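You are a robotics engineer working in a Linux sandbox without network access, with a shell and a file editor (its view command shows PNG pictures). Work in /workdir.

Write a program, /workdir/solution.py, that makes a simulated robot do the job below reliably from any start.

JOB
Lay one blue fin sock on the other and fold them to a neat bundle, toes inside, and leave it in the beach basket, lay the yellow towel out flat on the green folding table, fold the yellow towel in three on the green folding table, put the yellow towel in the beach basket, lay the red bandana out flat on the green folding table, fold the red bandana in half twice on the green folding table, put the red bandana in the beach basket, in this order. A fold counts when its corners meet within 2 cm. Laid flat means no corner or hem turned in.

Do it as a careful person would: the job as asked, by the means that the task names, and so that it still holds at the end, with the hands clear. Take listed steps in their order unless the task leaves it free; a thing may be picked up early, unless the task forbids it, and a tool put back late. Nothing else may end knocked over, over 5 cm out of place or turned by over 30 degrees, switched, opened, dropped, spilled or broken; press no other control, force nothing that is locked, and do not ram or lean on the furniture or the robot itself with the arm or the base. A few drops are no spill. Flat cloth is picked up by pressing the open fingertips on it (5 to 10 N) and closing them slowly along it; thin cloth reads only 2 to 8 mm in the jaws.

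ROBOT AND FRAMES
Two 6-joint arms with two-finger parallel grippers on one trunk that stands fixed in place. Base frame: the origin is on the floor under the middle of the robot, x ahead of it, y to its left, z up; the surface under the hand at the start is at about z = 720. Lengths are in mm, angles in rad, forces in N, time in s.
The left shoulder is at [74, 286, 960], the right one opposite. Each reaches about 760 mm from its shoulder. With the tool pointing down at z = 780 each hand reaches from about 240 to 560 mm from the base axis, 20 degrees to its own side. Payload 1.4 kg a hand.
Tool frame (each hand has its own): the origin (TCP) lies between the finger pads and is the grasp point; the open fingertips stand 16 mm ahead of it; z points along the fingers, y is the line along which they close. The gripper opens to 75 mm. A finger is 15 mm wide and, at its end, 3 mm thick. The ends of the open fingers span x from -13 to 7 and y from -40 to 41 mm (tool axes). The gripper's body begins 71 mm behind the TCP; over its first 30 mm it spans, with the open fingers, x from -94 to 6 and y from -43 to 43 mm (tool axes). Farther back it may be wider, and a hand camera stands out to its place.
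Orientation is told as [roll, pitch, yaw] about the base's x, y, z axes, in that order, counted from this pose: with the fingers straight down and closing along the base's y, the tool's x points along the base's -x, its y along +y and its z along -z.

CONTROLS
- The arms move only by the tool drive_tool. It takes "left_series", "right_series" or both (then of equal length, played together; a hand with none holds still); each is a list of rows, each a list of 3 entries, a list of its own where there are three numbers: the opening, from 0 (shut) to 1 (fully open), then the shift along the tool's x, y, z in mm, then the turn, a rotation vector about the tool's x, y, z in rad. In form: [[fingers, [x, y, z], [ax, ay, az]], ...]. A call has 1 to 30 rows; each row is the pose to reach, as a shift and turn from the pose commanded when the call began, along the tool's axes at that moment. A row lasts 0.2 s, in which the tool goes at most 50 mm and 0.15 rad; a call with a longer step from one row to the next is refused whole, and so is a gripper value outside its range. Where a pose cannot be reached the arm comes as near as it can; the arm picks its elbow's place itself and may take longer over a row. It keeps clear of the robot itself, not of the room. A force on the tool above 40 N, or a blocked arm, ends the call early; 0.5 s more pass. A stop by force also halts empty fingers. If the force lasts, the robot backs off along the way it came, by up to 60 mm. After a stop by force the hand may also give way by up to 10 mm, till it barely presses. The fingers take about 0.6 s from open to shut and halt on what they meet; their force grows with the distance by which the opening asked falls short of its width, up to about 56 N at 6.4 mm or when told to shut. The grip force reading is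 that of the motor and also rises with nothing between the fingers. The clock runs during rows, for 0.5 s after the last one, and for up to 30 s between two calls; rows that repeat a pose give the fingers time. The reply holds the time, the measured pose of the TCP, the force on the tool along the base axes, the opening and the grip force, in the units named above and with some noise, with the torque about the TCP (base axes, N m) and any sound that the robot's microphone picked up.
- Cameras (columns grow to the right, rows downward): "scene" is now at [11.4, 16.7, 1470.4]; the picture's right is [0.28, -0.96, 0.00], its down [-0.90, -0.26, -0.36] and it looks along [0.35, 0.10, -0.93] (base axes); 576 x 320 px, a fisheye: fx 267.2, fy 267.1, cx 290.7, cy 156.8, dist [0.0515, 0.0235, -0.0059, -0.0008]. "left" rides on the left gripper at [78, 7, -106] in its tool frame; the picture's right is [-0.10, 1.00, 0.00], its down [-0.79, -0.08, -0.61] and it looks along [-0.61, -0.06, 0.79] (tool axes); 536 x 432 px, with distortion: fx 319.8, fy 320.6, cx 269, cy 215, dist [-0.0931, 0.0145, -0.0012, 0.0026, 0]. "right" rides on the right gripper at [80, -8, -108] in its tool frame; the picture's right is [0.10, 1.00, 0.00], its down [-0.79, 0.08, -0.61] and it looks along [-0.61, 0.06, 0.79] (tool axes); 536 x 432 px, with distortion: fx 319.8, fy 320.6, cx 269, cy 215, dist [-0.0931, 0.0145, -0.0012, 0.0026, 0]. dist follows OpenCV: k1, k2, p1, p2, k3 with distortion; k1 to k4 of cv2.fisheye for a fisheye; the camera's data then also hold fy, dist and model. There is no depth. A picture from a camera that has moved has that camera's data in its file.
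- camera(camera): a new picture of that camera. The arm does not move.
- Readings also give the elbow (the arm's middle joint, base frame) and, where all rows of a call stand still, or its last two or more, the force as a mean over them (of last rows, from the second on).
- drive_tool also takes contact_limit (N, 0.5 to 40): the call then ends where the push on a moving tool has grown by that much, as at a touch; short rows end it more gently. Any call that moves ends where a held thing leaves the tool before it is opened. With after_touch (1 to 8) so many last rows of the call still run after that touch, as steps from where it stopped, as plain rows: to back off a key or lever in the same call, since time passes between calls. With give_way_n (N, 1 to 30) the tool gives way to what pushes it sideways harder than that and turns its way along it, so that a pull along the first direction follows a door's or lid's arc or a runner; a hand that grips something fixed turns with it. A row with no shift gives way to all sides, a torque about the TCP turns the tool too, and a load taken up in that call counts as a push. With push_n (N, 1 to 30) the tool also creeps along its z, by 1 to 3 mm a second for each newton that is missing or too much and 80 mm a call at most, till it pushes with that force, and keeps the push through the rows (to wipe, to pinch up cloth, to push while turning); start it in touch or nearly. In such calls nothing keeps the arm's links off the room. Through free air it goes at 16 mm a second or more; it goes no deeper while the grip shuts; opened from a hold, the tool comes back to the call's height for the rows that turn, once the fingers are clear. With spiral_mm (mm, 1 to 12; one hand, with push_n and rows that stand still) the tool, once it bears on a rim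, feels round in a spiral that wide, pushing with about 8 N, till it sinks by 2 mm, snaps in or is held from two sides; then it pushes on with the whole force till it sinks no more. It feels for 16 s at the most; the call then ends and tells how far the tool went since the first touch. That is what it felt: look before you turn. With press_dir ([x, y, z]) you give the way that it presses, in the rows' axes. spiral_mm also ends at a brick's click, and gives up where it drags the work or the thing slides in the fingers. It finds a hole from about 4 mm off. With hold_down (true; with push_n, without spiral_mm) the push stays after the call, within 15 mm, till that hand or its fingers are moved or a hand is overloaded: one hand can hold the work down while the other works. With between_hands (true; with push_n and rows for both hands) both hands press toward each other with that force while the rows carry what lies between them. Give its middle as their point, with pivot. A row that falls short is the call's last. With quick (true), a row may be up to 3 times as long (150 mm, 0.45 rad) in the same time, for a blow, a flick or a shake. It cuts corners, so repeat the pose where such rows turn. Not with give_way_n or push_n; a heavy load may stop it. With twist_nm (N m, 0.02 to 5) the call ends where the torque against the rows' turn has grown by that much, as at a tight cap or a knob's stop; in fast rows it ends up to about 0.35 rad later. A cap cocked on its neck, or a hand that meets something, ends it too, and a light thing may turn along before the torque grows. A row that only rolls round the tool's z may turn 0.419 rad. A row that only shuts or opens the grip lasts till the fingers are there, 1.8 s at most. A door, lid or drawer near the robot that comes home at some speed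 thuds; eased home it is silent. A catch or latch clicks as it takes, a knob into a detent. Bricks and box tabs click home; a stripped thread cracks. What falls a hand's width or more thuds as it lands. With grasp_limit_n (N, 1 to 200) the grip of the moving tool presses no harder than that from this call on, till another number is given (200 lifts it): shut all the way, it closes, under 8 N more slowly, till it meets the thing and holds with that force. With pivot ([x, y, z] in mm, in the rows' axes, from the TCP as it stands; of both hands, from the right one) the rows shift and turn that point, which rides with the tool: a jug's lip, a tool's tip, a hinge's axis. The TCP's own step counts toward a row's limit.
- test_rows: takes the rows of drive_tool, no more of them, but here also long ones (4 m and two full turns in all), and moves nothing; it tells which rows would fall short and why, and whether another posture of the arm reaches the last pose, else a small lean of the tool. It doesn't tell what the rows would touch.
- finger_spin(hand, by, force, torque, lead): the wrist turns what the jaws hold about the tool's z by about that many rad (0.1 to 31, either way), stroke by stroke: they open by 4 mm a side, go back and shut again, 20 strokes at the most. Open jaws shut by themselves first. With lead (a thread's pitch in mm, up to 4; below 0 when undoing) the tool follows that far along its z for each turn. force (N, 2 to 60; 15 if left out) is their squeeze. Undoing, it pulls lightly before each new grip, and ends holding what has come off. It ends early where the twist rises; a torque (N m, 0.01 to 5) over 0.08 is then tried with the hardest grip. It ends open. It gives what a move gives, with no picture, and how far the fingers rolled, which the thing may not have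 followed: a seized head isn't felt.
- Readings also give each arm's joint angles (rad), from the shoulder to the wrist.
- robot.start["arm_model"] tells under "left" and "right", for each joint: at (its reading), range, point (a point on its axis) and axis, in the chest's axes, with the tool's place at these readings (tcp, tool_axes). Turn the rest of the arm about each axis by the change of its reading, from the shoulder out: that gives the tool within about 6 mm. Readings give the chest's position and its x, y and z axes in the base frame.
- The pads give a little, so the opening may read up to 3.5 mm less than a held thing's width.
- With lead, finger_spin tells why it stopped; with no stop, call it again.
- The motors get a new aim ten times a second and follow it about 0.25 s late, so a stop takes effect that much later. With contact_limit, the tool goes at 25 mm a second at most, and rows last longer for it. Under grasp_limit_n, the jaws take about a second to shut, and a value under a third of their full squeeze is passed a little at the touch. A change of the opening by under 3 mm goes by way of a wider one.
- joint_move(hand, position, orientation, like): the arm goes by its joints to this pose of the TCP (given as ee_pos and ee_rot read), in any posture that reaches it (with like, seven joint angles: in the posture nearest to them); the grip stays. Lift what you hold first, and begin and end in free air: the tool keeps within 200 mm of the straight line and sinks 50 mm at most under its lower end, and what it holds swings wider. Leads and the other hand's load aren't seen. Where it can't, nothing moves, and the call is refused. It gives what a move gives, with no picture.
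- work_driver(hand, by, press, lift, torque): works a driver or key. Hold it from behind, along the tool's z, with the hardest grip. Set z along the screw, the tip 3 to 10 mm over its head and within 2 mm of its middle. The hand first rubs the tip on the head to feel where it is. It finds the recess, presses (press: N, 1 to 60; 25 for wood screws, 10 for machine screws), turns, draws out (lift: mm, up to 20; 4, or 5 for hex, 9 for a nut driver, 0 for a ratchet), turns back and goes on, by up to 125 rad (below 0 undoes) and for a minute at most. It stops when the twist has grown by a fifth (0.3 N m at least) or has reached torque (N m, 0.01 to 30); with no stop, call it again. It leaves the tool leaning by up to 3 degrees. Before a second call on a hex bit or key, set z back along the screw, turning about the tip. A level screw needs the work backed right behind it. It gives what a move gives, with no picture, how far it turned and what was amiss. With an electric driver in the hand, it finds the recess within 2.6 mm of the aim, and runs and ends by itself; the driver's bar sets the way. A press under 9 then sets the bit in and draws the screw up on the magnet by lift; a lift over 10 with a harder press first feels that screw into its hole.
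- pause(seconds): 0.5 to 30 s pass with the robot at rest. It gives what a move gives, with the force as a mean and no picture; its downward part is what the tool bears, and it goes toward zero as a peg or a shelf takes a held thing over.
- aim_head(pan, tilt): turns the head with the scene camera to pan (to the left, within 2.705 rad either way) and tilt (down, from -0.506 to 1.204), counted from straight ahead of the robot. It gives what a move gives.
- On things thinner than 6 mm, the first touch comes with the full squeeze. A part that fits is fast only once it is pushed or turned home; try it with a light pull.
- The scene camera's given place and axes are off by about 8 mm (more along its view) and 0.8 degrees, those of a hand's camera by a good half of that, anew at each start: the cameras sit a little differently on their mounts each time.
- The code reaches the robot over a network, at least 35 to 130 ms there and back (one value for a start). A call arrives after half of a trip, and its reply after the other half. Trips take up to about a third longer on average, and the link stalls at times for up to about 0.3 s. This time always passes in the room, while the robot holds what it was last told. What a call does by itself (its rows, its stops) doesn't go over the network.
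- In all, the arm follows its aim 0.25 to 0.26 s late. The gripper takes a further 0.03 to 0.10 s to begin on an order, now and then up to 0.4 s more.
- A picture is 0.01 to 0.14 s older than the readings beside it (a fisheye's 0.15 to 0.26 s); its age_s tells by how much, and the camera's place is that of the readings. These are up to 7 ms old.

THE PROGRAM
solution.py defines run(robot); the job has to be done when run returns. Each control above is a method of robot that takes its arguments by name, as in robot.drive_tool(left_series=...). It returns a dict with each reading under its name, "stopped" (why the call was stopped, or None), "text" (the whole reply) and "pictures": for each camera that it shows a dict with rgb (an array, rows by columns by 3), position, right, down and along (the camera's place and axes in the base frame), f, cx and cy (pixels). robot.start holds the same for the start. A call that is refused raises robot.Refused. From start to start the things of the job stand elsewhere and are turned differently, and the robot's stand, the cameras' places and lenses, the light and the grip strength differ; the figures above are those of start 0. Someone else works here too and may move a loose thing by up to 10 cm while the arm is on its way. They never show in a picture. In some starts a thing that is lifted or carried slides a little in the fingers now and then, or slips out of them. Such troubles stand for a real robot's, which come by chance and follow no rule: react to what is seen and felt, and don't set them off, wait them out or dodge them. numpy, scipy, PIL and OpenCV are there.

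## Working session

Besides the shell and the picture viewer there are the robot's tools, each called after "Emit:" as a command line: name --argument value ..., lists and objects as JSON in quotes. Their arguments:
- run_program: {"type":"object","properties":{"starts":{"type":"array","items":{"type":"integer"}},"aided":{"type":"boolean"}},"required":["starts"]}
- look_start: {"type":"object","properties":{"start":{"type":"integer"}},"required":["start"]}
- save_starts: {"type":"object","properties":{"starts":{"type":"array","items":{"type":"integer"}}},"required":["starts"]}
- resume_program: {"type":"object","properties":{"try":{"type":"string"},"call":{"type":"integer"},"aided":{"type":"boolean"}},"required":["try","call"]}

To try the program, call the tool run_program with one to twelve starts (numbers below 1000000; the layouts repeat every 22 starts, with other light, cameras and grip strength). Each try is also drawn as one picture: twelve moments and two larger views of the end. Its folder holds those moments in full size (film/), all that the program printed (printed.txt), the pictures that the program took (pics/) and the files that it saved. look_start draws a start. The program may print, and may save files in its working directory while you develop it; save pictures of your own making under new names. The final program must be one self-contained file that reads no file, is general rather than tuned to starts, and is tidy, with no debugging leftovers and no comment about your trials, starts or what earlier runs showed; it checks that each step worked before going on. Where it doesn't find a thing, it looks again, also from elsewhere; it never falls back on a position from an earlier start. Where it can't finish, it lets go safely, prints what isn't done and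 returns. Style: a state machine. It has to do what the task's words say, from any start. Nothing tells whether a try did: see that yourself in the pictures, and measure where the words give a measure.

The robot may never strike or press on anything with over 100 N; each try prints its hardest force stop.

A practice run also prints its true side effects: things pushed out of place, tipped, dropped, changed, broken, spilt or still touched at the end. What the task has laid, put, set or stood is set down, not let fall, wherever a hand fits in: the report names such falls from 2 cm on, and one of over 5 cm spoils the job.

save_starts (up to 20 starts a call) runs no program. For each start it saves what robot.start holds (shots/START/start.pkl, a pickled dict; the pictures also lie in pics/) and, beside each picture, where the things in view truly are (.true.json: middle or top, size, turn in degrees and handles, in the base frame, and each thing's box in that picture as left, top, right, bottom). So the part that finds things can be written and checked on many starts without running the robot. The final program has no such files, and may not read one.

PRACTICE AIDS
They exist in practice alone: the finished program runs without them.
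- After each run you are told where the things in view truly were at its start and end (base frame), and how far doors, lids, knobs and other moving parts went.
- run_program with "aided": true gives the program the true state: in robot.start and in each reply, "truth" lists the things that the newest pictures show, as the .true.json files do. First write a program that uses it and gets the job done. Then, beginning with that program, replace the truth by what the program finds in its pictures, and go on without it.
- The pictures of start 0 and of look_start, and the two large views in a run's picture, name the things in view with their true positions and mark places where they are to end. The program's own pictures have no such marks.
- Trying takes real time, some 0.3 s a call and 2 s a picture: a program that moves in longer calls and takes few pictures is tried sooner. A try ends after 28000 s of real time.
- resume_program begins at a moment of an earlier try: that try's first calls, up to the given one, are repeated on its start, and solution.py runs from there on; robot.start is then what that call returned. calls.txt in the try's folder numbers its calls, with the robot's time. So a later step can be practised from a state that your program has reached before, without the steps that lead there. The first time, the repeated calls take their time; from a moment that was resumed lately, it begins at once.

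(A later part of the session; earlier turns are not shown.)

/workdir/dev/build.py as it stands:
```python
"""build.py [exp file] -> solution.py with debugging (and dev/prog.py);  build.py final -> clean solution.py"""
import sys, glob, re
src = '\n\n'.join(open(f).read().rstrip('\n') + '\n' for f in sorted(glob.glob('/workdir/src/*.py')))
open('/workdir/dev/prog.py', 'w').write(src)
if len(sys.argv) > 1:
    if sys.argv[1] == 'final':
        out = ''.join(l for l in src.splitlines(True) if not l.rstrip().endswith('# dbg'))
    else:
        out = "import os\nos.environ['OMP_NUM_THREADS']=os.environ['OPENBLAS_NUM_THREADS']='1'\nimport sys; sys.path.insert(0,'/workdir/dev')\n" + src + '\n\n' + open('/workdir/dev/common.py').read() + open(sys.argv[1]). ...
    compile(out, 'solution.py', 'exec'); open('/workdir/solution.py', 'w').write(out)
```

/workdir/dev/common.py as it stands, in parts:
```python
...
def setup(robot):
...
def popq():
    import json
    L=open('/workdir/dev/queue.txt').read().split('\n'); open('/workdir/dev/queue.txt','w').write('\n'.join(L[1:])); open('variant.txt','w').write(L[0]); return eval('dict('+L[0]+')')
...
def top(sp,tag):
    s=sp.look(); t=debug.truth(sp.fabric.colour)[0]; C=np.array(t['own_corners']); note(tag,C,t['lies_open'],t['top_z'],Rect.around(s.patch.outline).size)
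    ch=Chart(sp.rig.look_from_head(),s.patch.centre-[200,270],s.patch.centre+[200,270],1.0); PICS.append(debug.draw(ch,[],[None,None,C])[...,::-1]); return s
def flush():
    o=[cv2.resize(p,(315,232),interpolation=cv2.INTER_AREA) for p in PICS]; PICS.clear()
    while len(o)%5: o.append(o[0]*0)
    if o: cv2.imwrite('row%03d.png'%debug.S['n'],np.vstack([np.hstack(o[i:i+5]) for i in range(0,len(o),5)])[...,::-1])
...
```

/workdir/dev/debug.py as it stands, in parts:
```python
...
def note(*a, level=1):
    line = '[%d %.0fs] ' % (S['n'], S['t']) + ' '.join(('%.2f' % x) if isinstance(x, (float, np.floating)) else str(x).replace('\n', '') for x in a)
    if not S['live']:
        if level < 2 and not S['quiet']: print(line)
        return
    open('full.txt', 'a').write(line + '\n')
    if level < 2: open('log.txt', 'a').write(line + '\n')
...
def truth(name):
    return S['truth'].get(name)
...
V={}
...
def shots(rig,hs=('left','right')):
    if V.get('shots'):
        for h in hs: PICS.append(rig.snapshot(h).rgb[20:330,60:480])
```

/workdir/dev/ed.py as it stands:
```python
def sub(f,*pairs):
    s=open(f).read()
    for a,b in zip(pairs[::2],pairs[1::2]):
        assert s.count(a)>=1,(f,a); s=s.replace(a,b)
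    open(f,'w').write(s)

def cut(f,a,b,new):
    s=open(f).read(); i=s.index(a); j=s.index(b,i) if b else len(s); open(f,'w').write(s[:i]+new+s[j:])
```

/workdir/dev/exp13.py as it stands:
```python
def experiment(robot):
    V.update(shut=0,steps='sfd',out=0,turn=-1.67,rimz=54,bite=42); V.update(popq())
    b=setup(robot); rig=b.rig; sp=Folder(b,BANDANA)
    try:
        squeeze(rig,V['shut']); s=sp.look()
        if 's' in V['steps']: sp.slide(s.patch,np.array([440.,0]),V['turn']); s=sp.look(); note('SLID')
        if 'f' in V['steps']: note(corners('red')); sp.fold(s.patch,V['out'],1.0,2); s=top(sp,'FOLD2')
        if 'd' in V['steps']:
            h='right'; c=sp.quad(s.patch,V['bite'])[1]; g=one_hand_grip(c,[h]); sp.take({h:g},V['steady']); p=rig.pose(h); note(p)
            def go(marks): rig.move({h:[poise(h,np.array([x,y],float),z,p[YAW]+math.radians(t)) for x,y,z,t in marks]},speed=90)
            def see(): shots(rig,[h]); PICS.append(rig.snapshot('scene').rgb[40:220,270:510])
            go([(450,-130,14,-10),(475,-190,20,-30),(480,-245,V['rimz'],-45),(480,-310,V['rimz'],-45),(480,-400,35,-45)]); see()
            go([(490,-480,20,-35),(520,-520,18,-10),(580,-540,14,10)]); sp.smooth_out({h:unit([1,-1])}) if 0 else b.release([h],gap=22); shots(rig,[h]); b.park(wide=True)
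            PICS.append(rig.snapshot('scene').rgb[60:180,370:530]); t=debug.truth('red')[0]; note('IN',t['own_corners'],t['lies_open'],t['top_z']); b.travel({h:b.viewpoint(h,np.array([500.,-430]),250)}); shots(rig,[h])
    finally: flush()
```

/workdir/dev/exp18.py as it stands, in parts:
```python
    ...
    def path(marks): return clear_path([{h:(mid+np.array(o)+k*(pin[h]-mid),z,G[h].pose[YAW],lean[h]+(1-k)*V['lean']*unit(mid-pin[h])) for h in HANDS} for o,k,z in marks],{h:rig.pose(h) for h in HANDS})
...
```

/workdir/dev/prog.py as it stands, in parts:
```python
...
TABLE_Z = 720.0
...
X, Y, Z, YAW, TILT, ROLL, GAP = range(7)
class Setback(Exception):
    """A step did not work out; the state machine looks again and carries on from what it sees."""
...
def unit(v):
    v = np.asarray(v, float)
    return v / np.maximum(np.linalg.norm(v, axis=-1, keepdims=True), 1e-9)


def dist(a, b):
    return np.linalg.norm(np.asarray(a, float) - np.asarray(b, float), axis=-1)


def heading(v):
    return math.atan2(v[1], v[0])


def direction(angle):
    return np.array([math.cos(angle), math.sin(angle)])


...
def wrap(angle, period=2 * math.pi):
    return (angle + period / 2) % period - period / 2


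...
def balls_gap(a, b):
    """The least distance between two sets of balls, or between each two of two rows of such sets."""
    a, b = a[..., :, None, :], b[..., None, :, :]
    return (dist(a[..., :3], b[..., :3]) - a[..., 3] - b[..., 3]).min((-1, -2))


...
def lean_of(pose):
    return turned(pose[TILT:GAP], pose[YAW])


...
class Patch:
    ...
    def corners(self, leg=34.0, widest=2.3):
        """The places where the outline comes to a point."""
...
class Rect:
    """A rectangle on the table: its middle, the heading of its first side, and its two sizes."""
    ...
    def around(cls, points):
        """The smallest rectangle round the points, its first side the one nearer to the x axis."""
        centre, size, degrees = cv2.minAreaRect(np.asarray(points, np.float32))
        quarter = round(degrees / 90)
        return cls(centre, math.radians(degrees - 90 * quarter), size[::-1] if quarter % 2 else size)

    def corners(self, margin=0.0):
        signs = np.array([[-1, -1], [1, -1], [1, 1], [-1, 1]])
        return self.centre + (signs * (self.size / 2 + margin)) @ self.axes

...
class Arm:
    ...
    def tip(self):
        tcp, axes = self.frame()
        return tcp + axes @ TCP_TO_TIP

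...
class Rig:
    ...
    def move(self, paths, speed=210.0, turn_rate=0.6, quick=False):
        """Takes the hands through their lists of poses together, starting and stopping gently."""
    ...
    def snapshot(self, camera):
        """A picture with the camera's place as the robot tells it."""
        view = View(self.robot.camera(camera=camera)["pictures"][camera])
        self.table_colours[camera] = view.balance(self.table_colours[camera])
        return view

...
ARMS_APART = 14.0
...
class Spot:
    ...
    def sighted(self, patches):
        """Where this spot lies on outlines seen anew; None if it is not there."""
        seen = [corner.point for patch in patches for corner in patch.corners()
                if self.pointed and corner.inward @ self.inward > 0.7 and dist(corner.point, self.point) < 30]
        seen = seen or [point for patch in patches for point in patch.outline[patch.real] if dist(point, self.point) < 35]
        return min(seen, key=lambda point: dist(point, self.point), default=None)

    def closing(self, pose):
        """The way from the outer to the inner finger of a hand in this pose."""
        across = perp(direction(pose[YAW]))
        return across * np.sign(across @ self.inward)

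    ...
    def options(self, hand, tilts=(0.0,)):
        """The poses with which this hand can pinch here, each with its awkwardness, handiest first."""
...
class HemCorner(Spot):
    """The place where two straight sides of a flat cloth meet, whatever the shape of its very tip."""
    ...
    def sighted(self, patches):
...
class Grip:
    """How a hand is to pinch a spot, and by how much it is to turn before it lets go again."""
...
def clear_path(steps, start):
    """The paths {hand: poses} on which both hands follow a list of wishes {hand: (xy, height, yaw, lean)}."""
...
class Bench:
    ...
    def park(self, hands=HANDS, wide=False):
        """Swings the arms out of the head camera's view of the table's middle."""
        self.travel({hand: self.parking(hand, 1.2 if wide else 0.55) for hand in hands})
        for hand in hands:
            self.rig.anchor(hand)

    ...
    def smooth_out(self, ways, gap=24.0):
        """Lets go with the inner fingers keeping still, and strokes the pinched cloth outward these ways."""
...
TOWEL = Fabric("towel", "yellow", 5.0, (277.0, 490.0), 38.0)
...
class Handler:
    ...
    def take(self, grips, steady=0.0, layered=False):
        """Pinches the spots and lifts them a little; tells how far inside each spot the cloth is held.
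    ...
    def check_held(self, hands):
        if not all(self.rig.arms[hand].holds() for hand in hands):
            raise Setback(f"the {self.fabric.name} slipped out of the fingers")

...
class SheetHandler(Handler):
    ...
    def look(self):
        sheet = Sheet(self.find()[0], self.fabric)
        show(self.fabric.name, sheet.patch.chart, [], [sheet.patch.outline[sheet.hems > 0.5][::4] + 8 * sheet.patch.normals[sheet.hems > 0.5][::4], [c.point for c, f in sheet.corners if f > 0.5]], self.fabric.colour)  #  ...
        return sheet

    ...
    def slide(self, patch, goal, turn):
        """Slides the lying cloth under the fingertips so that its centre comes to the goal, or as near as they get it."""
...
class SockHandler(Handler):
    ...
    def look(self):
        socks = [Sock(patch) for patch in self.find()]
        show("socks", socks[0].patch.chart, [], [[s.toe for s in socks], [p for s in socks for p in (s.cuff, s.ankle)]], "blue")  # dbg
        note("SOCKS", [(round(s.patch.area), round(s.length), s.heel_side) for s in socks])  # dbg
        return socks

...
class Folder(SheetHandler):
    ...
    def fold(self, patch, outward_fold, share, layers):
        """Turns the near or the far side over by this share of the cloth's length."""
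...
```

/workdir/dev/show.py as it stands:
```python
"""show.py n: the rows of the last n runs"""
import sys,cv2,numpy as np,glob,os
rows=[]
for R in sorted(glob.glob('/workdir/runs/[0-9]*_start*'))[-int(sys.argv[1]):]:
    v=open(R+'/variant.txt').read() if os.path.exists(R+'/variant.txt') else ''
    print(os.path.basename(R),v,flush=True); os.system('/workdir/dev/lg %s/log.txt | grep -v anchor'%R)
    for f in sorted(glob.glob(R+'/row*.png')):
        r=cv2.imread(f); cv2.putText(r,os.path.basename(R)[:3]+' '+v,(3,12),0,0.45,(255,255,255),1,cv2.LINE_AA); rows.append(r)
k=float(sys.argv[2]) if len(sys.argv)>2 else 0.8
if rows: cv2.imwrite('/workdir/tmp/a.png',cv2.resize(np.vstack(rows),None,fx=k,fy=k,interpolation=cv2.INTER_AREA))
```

View /workdir/tmp/a.png

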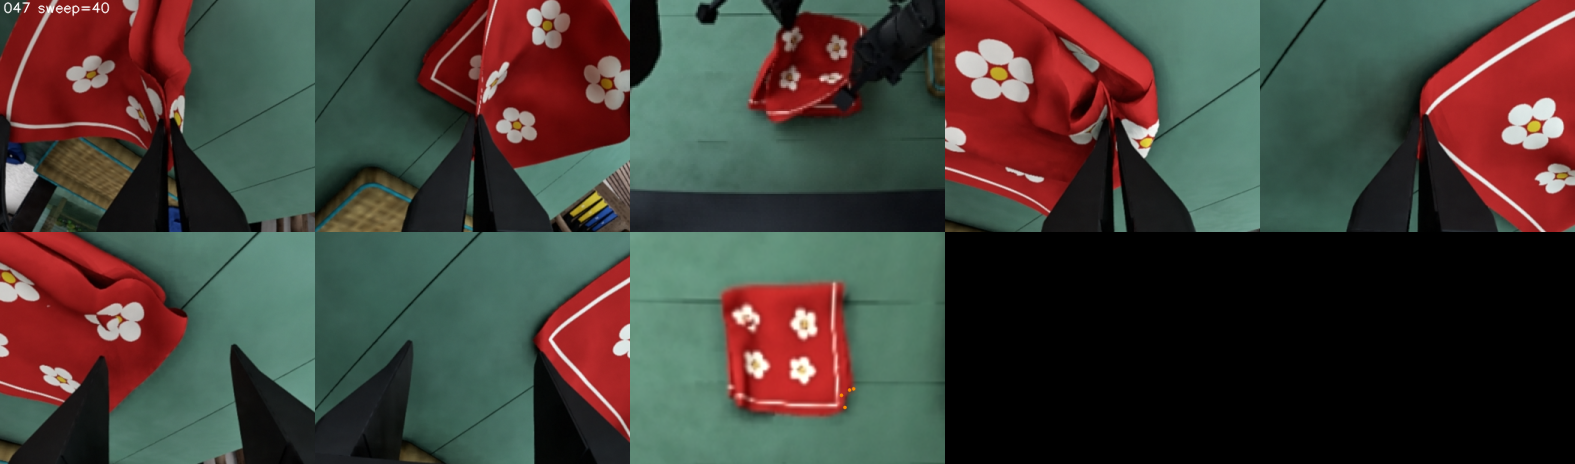

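```bash
cd /workdir && python3 - <<'E'
import sys; sys.path.insert(0,'/workdir/dev')
from ed import *
cut('dev/exp13.py',"            go([(450,-130","            PICS.append(rig.snapshot('scene').rgb[60",'''            z=V['rimz']; go([(440,-115,14,-10),(470,-170,25,-30),(480,-235,z,-45),(480,-300,z,-45)]); see(); go([(480,-350,z-15,-45),(480,-420,55,-45)]); see(); note(corners('red'))
            go([(490,-490,35,-35),(530,-525,24,-10),(610,-535,14,10)]); b.smooth_out({h:unit([1,-0.7])}); shots(rig,[h]); b.park(wide=True)
''')
E
printf 'steps="d",rimz=95,steady=0.5,sweep=12\n' > dev/queue.txt; python3 dev/build.py dev/exp13.py
```

```text
(no output)
```

Emit:
resume_program --try "038_start4" --call 206 --aided true

```text
start 4: the program ran to its end; ended at 384 s after 27 calls; force stops 0; side effects: none; picture: runs/048_start4/film.png
truly, at the start (base frame, mm): beach basket top [562.0, -427.0, 724.0], turned -94.0 degrees; blue fin sock middle [380.0, 26.0, 723.0], its own corners (two of the hem, then the upper outer ends) [[229.0, 134.0, 726.0], [343.0, -50.0, 722.0], [566.0, -33.0, 723.0], [556.0, 42.0, 726.0]], the middle of its top edge [359.0, 47.0, 722.0], 100% lying open; blue fin sock middle [375.0, -151.0, 723.0], its own corners (two of the hem, then the upper outer ends) [[254.0, -9.0, 726.0], [320.0, -215.0, 722.0], [541.0, -253.0, 723.0], [549.0, -178.0, 726.0]], the middle of its top edge [359.0, -125.0, 722.0], 100% lying open; yellow towel middle [327.0, 296.0, 741.0], its own corners [[275.0, 336.0, 723.0], [360.0, 420.0, 724.0], [409.0, 360.0, 731.0], [205.0, 237.0, 723.0]], 26% lying open; green folding table top [500.0, -40.0, 720.0], turned -90.0 degrees; red bandana middle [604.0, 299.0, 749.0], its own corners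 [[623.0, 312.0, 721.0], [528.0, 172.0, 731.0], [669.0, 329.0, 733.0], [685.0, 436.0, 721.0]], 15% lying open
truly, at the end (base frame, mm): beach basket top [562.0, -427.0, 724.0], turned -94.0 degrees; blue fin sock middle [716.0, -429.0, 746.0], its own corners (two of the hem, then the upper outer ends) [[760.0, -400.0, 741.0], [696.0, -472.0, 725.0], [719.0, -440.0, 738.0], [727.0, -450.0, 735.0]], the middle of its top edge [709.0, -433.0, 775.0], 32% lying open; blue fin sock middle [256.0, -555.0, 735.0], its own corners (two of the hem, then the upper outer ends) [[265.0, -566.0, 744.0], [192.0, -518.0, 721.0], [296.0, -562.0, 722.0], [285.0, -588.0, 722.0]], the middle of its top edge [249.0, -555.0, 748.0], 46% lying open; yellow towel middle [332.0, 473.0, 746.0], its own corners [[328.0, 457.0, 722.0], [332.0, 566.0, 721.0], [338.0, 540.0, 759.0], [275.0, 392.0, 723.0]], 21% lying open; green folding table top [500.0, -40.0, 720.0], turned -90.0 degrees; red bandana middle [531.0, -446.0, 729.0], its own corners [[460.0, -369.0, 748.0], [432.0, -357.0, 729.0], [441.0, -337.0, 730.0], [441.0, -329.0, 726.0]], 26% lying open; beach basket middle [562.0, -427.0, 740.0], turned -94.0 degrees
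truly, parts that move: middle sliding door slides from 0 (shut) to 950 (open) mm: 950 at the start, 950 to 950 on the way, 950 at the end; inner sliding door slides from 0 (shut) to 1900 (open) mm: 1900 at the start, 1900 to 1900 on the way, 1900 at the end
```

```bash
cd /workdir; python3 dev/show.py 1 1
```

```text
048_start4 steps="d",rimz=95,steady=0.5,sweep=12
[12 365s] PINCH bandana 0.00 0.04 [[423 -82] 0.0 0.0 7.3 2.3 #0:219]
[12 365s] [412.95 -73.27 734 0.83 0 0.04 0 ]
[18 372s] [[474 -197 743] [462 -172 722] [481 -170 725] [480 -164 723]]
[25 382s] IN [[460.0 -369.0 748.0] [432.0 -357.0 729.0] [441.0 -337.0 730.0] [441.0 -329.0 726.0]] 0.26 756.00
[27 384s] real 95.35
```

View /workdir/tmp/a.png

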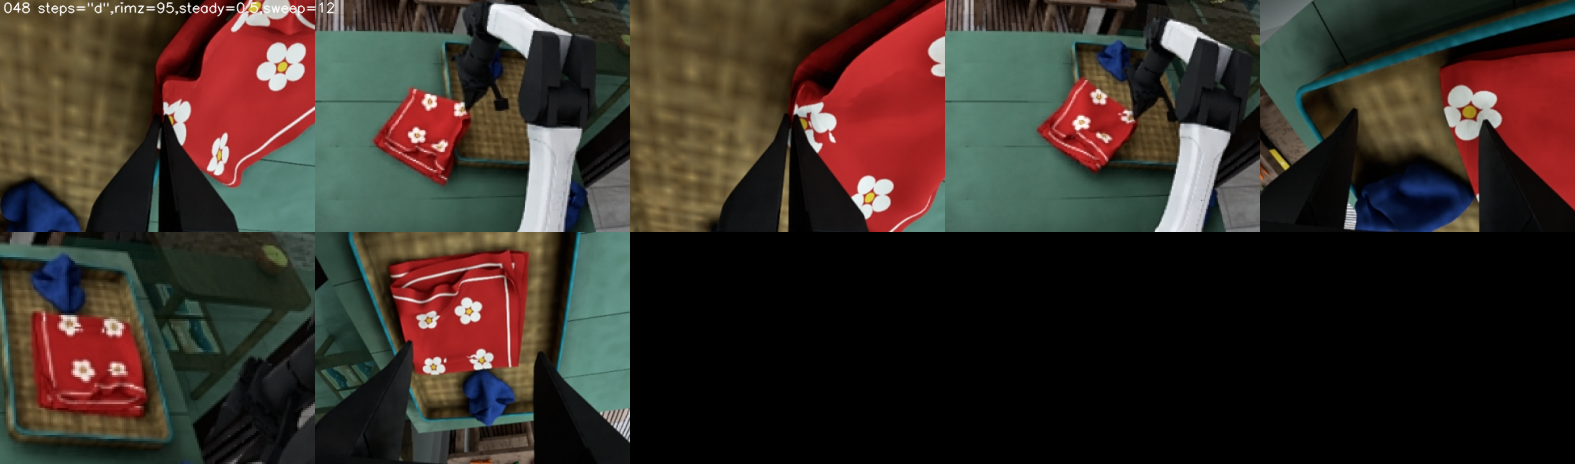

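```bash
cd /workdir && python3 - <<'E'
import sys; sys.path.insert(0,'/workdir/dev')
from ed import *
open('src/k_fold.py','w').write('''# ---------------------------------------------------------------- folding towel and bandana

# The way of a hand through a fold: share of the stroke, of the arc's height, of the hand's turn and of its extra tilt.
FLIP = ((0.04, 0.17, 0.0, 0.3), (0.14, 0.57, 0.05, 0.8), (0.3, 1.0, 0.3, 1.0), (0.45, 1.0, 0.55, 1.0),
        (0.6, 1.0, 0.8, 1.0), (0.8, 0.62, 1.0, 0.7), (0.93, 0.2, 1.0, 0.3), (1.0, 0.0, 1.0, 0.0))
FLIP_TILT = 0.5


def hem_corners(box, depth, patch=None):
    """The corners of a cloth that fills this box, counter-clockwise, fitted to its outline if that is given."""
    points = box.corners()
    corners = [HemCorner(points[i], unit([points[i - 1] - points[i], points[i - 3] - points[i]]), depth) for i in range(4)]
    for corner in corners:
        point = corner.sighted([patch]) if patch else None
        corner.point = (corner.point if point is None else point) + 4 * corner.inward
    return corners


class Fold:
    """Two corners that are to be turned over, by a share of the way to the two opposite ones."""

    def __init__(self, corners, way, share, level):
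        first = min(range(4), key=lambda i: (corners[i].point + corners[i - 1].point) @ way)
        self.level, self.targets = level, {}
        for held, other in ((corners[first], corners[first - 3]), (corners[first - 1], corners[first - 2])):
            stroke = other.point - held.point
            along, back = sorted(other.sides, key=lambda side: abs(side @ stroke))
            self.targets[held] = held.point + share * stroke, along, -back

    def path(self, grips, starts, bites):
        """The path on which the hands, holding so far inside their corners, turn them over onto the targets."""
        steps = [{} for _ in FLIP]
        for hand, grip in grips.items():
            start, (point, along, way) = starts[hand], self.targets[grip.spot]
            across, back = sorted(grip.spot.sides, key=lambda side: side @ way)
            end = point + (bites[hand] @ across - V["stretch"]) * along - (bites[hand] @ back - V["over"]) * way
            turn = wrap(heading(way) + heading(back) - 2 * heading(grip.spot.closing(start)))
            arc = min(V["H"], 0.45 * dist(end, start[:2]))
            for wishes, (gone, up, swung, nod) in zip(steps, FLIP):
                yaw = start[YAW] + swung * turn
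                wishes[hand] = (start[:2] + gone * (end - start[:2]) + V["slack"] * math.sin(math.pi * swung) * along,
                                max(self.level + V["low"] + up * arc, (1 - 2 * gone) * (start[Z] - TABLE_Z)), yaw,
                                (start[TILT] + V["bump"] * nod) * direction(yaw))
        return clear_path(steps, starts), steps

    def grips(self):
        """Grips, each hand leaning toward the other, with which the fold goes as it should; None if there are none."""
        pairs = []
        for spots in itertools.permutations(self.targets):
            pairs += itertools.product(*([Grip(hand, spot, pose, cost - 0.5 * abs(pose[TILT]) + abs(pose[TILT] - FLIP_TILT))
                                          for cost, pose in spot.options(hand, (FLIP_TILT,))
                                          if direction(pose[YAW]) @ self.targets[spot][1] > 0]
                                         for hand, spot in zip(HANDS, spots)))
        for pair in sorted(pairs, key=lambda pair: pair[0].cost + pair[1].cost)[:4]:
            grips = dict(zip(HANDS, pair))
            try:
                path, steps = self.path(grips, {hand: grip.pose for hand, grip in grips.items()},
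                                        {hand: grip.spot.depth * grip.spot.inward for hand, grip in grips.items()})
            except Setback:
                continue
            strain = max(max(abs(pose[YAW] - wishes[hand][2]), 0.6 * dist(lean_of(pose), wishes[hand][3]))
                         for hand in HANDS for pose, wishes in zip(path[hand], steps))
            if strain < 0.42 and balls_gap(pair[0].balls, pair[1].balls).min() > ARMS_APART:
                return grips
        return None


class Folder(SheetHandler):
    """Folds the towel or the bandana and puts it away."""

    def flip(self, fold, grips):
        rig = self.rig
        bites = self.take(grips, V["steady"], fold.level > self.fabric.thickness)
        rig.move(fold.path(grips, {hand: rig.pose(hand) for hand in HANDS}, bites)[0], 130, 0.8)
        note("arrived", [(rig.arms[h].width, (rig.arms[h].tip() - rig.pose(h)[:3]).round(), rig.pose(h)[3:6]) for h in HANDS])  # dbg
        self.check_held(HANDS)
        shots(rig)  # dbg
        self.bench.smooth_out({hand: unit(fold.targets[grip.spot][2] - fold.targets[grip.spot][1]) for hand, grip in grips.items()})
        shots(rig)  # dbg
''')
E
python3 dev/build.py; cat > tmp/feas.py <<'E'
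import sys,time; sys.path.insert(0,'/workdir/dev')
from prog import *
import prog
V.update(stretch=0,over=0,H=103,slack=8,bump=0.4,low=7)
def nododge(*a): raise Setback('x')
prog.dodging_path=nododge
size,share,bite={'t1':((498,299),2/3,38),'t2':((335,299),1,38),'b2':((410,209),1,44),'b1':((410,410),1,33)}[sys.argv[1]]
t=time.time(); ys=(120,60,0,-60,-120); A=(180,210,240,270,300,330,0)
print(sys.argv[1],'way',A)
for x in (500,470,440,410,380,350):
    print(x,' '.join(''.join('#' if Fold(hem_corners(Rect((x,y),math.radians(a),size),bite),direction(math.radians(a)),share,5).grips() else '.' for y in ys) for a in A))
print(time.time()-t)
E
(python3 tmp/feas.py t1; python3 tmp/feas.py b1) > tmp/f1 & (python3 tmp/feas.py t2; python3 tmp/feas.py b2) > tmp/f2; wait; cat tmp/f1 tmp/f2
```

```text
t1 way (180, 210, 240, 270, 300, 330, 0)
500 ..... ..... ..... ..... ..... ..... .###.
470 ..... ..... ..... ..... ..... ..... ..#..
440 ..... ..... ..... ..... ..... ..... .....
410 ..... ..... ..... ..... ..... ..... .....
380 ..... ..... ..... ..... ..... ..... .....
350 ..... ..... ..... ..... ..... ..... .....
2.5374655723571777
b1 way (180, 210, 240, 270, 300, 330, 0)
500 ..... ..... ..... ..... ..... ..... ..#..
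470 ..... ..... ..... ..... ..... ..... .....
440 ..#.. ..... ..... ..... ..... ..... ..#..
410 ..... ..... ..... ..... ..... ..... .....
380 ..... ..... ..... ..... ..... ..... .....
350 ..... ..... ..... ..... ..... ..... .....
3.9760382175445557
t2 way (180, 210, 240, 270, 300, 330, 0)
500 ..... ..... ..... ..... ..... ..... .###.
470 ..... ..... ..... ..... ..... ..... .###.
440 ..... ..... ..... ..... ..... ..... ..#..
410 ..... ..... ..... ..... ..... ..... .###.
380 ..#.. ..... ..... ..... ..... ..... .....
350 ..... ..... ..... ..... ..... ..... .....
4.1923980712890625
b2 way (180, 210, 240, 270, 300, 330, 0)
500 ..... ..... ..... ..... ..... ..... .###.
470 ..... ..... ..... ..... ..... ..... .###.
440 ..... ..... ..... ..... ..... ..... #...#
410 ..... ..... ..... ..... ..... ..... .....
380 ..... ..... ..... ..... ..... ..... .....
350 ..... ..... ..... ..... ..... ..... .....
4.203693389892578
```

```bash
cd /workdir && python3 - <<'E'
import sys; sys.path.insert(0,'/workdir/dev')
from ed import *
cut('src/k_fold.py','    def grips(self)','class Folder','''    def plan(self):
        """The least strained grips, each hand leaning toward the other, and their strain; no grips if none will do."""
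        pairs, best = [], (math.inf, None)
        for spots in itertools.permutations(self.targets):
            pairs += itertools.product(*([Grip(hand, spot, pose, cost - 0.5 * abs(pose[TILT]) + abs(pose[TILT] - FLIP_TILT))
                                          for cost, pose in spot.options(hand, (FLIP_TILT,))
                                          if direction(pose[YAW]) @ self.targets[spot][1] > 0]
                                         for hand, spot in zip(HANDS, spots)))
        for pair in sorted(pairs, key=lambda pair: pair[0].cost + pair[1].cost)[:4]:
            grips = dict(zip(HANDS, pair))
            try:
                path, steps = self.path(grips, {hand: grip.pose for hand, grip in grips.items()},
                                        {hand: grip.spot.depth * grip.spot.inward for hand, grip in grips.items()})
            except Setback:
                continue
            strain = max(max(abs(pose[YAW] - wishes[hand][2]), 0.6 * dist(lean_of(pose), wishes[hand][3]))
                         for hand in HANDS for pose, wishes in zip(path[hand], steps))
            if strain < best[0] and balls_gap(pair[0].balls, pair[1].balls).min() > ARMS_APART:
                best = strain, grips
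        return best


''')
sub('src/k_fold.py','2 * heading(grip.spot.closing(start))','heading(grip.spot.inward) - heading(grip.spot.closing(start))')
sub('tmp/feas.py',"'#' if Fold(","D(Fold(",".grips() else '.'",".plan()[0])","A=(180,210,240,270,300,330,0)","A=(180,192,225,270,315,348,0); D=lambda s:'.' if s>0.94 else str(round(10*s))","(500,470,440,410,380,350)","(530,500,470,440,420,400,380,350,320)")
E
python3 dev/build.py;(python3 tmp/feas.py t1; python3 tmp/feas.py b1) > tmp/f1 & (python3 tmp/feas.py t2; python3 tmp/feas.py b2) > tmp/f2; wait; paste tmp/f1 tmp/f2
```

```text
t1 way (180, 192, 225, 270, 315, 348, 0)	t2 way (180, 192, 225, 270, 315, 348, 0)
530 ..... ..... ..... ..... ..... ...31 .404.	530 ..... ..... ..... ..... ..... ..... .313.
500 ..... ..... ..... ..... ..... ...22 .202.	500 ..5.. ..... ..... ..... ..... ...2. .303.
470 ..... ..... ..... ..... ..... ..... ..4..	470 .656. ...77 ..... ..... ..... ...22 .404.
440 ..... ..... ..... ..... ..... ..... .....	440 76567 .6666 ..... ..... ..... ..412 .404.
420 ..5.. ..... ..... ..... ..... ..... .....	420 63536 55666 ..... ..... ..... ..412 .202.
400 .656. ....6 ..... ..... ..... ..... .....	400 64546 45677 ..... ..... ..... ..... .404.
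380 66566 ..676 ..... ..... ..... ..... .....	380 65556 45668 ..... ..... ..... ..... .....
350 66566 .5666 ..... ..... ..... ..... .....	350 7...7 45567 ..... ..... ..... ..... .....
320 64546 55677 ..... ..... ..... ..... .....	320 9...9 ..... ..... ..... ..... ..... .....
4.593752384185791	8.884372234344482
b1 way (180, 192, 225, 270, 315, 348, 0)	b2 way (180, 192, 225, 270, 315, 348, 0)
530 ..... ..... ..... ..... ..... ..... ..3..	530 ..... ..... ..... ..... ..... ..... .....
500 ..... ..... ..... ..... ..... ..... ..4..	500 ..... ..... ..... ..... ..... ..3.. ..2..
470 .878. ..... ..... ..... ..... ..... ..4..	470 ..... ..... ..... ..... ..... ..33. .1.1.
440 76467 ..... ..... ..... ..... ..... ..2..	440 .6.6. ....8 ..... ..... ..... ...1. 2...2
420 76467 ..889 ..... ..... ..... ..... .....	420 ..... ....7 ..... ..... ..... ..... .....
400 77577 .7689 ..... ..... ..... ..... .....	400 ..... ..... ..... ..... ..... ..... .....
380 77477 67... ..... ..... ..... ..... .....	380 ..... ..... ..... ..... ..... ..... .....
350 .979. ..... ..... ..... ..... ..... .....	350 ..... ..... ..... ..... ..... ..... .....
320 ..... ..... ..... ..... ..... ..... .....	320 ..... ..... ..... ..... ..... ..... .....
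8.652482986450195	10.41475224494934
```

```bash
cd /workdir && cat > dev/exp19.py <<'E'
def bring(sp,centre,long_way=0.0):
    for i in range(3):
        s=sp.look(); R=Rect.around(s.patch.outline); turn=wrap(long_way-R.angle-(R.size[1]>R.size[0])*math.pi/2,math.pi); note('AT',R.centre,R.angle,R.size,debug.truth(sp.fabric.colour)[0]['top_z'])
        if dist(R.centre,centre)<22 and abs(turn)<0.1: break
        sp.slide(s.patch,np.array(centre,float),turn)
    return s
def dofold(sp,s,way,share,level,bite):
    f=Fold(hem_corners(Rect.around(s.patch.outline),bite,s.patch),np.array(way,float),share,level); st,g=f.plan(); note('strain',st); sp.flip(f,g)
def experiment(robot):
    V.update(steps='12',over=4,sweep=40); V.update(popq())
    b=setup(robot); sp=Folder(b,TOWEL)
    try:
        if '1' in V['steps']: top(sp,'FLAT'); s=bring(sp,(505,20)); top(sp,'TURNED'); dofold(sp,s,(1,0),0.655,5,38); top(sp,'FOLD1')
        if '2' in V['steps']: s=bring(sp,(425,0)); dofold(sp,s,(-1,0),1,5,38); top(sp,'FOLD2')
    finally: flush()
E
printf 'over=4\n' > dev/queue.txt; python3 dev/build.py dev/exp19.py
```

```text
(no output)
```

Emit:
resume_program --try "021_start12" --call 105 --aided true

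```text
start 12: the program ran to its end; ended at 340 s after 99 calls; force stops 0; side effects: none; picture: runs/049_start12/film.png
truly, at the start (base frame, mm): beach basket top [463.0, -470.0, 724.0], turned -88.0 degrees; blue fin sock middle [380.0, 26.0, 723.0], its own corners (two of the hem, then the upper outer ends) [[229.0, 134.0, 726.0], [343.0, -50.0, 722.0], [566.0, -33.0, 723.0], [556.0, 42.0, 726.0]], the middle of its top edge [359.0, 47.0, 722.0], 100% lying open; blue fin sock middle [375.0, -151.0, 723.0], its own corners (two of the hem, then the upper outer ends) [[254.0, -9.0, 726.0], [320.0, -215.0, 722.0], [541.0, -253.0, 723.0], [549.0, -178.0, 726.0]], the middle of its top edge [359.0, -125.0, 722.0], 100% lying open; yellow towel middle [382.0, 387.0, 742.0], its own corners [[326.0, 412.0, 723.0], [393.0, 515.0, 723.0], [462.0, 470.0, 731.0], [358.0, 228.0, 730.0]], 26% lying open; green folding table top [500.0, -40.0, 720.0], turned -90.0 degrees; red bandana middle [680.0, 348.0, 748.0], its own corners [[699.0, 359.0, 721.0], [570.0, 260.0, 721.0], [772.0, 355.0, 731.0], [747.0, 483.0, 721.0]], 16% lying open
truly, at the end (base frame, mm): beach basket top [463.0, -470.0, 724.0], turned -88.0 degrees; blue fin sock middle [391.0, -467.0, 737.0], its own corners (two of the hem, then the upper outer ends) [[412.0, -459.0, 726.0], [317.0, -483.0, 737.0], [420.0, -490.0, 725.0], [412.0, -511.0, 726.0]], the middle of its top edge [392.0, -444.0, 746.0], 34% lying open; blue fin sock middle [390.0, -472.0, 764.0], its own corners (two of the hem, then the upper outer ends) [[416.0, -456.0, 739.0], [309.0, -477.0, 756.0], [445.0, -505.0, 744.0], [403.0, -509.0, 730.0]], the middle of its top edge [382.0, -438.0, 786.0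], 36% lying open; yellow towel middle [355.0, -13.0, 732.0], its own corners [[250.0, 9.0, 726.0], [361.0, 10.0, 734.0], [322.0, 148.0, 729.0], [289.0, 166.0, 726.0]], 37% lying open; green folding table top [500.0, -40.0, 720.0], turned -90.0 degrees; red bandana middle [628.0, 458.0, 751.0], its own corners [[602.0, 431.0, 721.0], [553.0, 366.0, 721.0], [629.0, 410.0, 723.0], [667.0, 401.0, 721.0]], 14% lying open; beach basket middle [463.0, -470.0, 740.0], turned -88.0 degrees
```

```bash
cd /workdir; python3 dev/show.py 1 1
```

```text
049_start12 over=4
[6 207s] FLAT [[298 -246 723] [591 -257 726] [599 241 727] [309 245 726]] 1.00 729.00 [310.51 510.52]
[10 210s] AT [454.1 -4.6] -0.03 [310.56 510.47] 729.00
[10 210s] slide [453.71 -6.52] [505 20] -1.54 1.00 1.00 [[383 143 652 96] [524 -155 359 -55]]
[18 225s] AT [485.8 27.54] 0.29 [506.21 302.65] 733.00
[18 225s] slide [488.49 29.72] [505 20] -0.29 1.00 1.00 [[480 119 522 108] [495 -64 484 -72]]
[26 237s] AT [487.8 31.54] 0.21 [498.56 313.7 ] 750.00
[26 237s] slide [491.65 28.64] [505 20] -0.21 1.00 1.00 [[482 112 513 104] [500 -65 494 -73]]
[34 250s] TURNED [[274 158 723] [270 -137 727] [754 -58 728] [681 230 726]] 0.92 756.00 [501.12 324.23]
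[36 251s] strain 0.38
[43 262s] PINCH towel 0.00 0.04 [[263 128] 0.0 0.5 1.6 1.6 #0:24 [275 -134] 0.26 0.5 2.7 2.7 #1:10]
[44 267s] arrived [1.5 [-2 -3 1] [-0.57 0.5  0 ] 2.6 [1 1 3] [1  0.5 -0 ]]
[54 275s] FOLD1 [[505 195 727] [588 -78 734] [753 -59 728] [681 230 726]] 0.65 756.00 [333.94 318.58]
[58 278s] AT [562.88 50.4 ] 0.23 [333.98 318.56] 756.00
[58 278s] slide [567.98 44.9 ] [425 0] -0.23 1.00 1.00 [[566 135 444 88] [575 -50 410 -94]]
[66 292s] AT [445.12 10.4 ] 0.02 [305.94 322.97] 766.00
[66 292s] slide [451.25 3.62] [425 0] 1.55 1.00 1.00 [[533 98 332 84] [355 -87 514 -98]]
[74 306s] AT [416.17 -6.04] -0.20 [323.34 301.01] 762.00
[74 306s] slide [421.43 -3.4 ] [425 0] 0.20 1.00 1.00 [[430 85 416 89] [415 -91 436 -88]]
[79 314s] strain 0.58
[86 323s] PINCH towel 0.00 0.04 [[578 113] 0.0 0.5 2.6 2.6 #2:10 [542 -163] 0.0 0.5 5.0 4.8 #1:120]
[87 329s] arrived [2.3 [4 -2 2] [-2.44 0.36 0.4 ] 4.0 [6 1 1] [2.16 0.5  -0 ]]
[97 338s] FOLD2 [[250 9 726] [361 10 734] [322 148 729] [289 166 726]] 0.37 762.00 [212.74 338.66]
[99 340s] real 694.80
```

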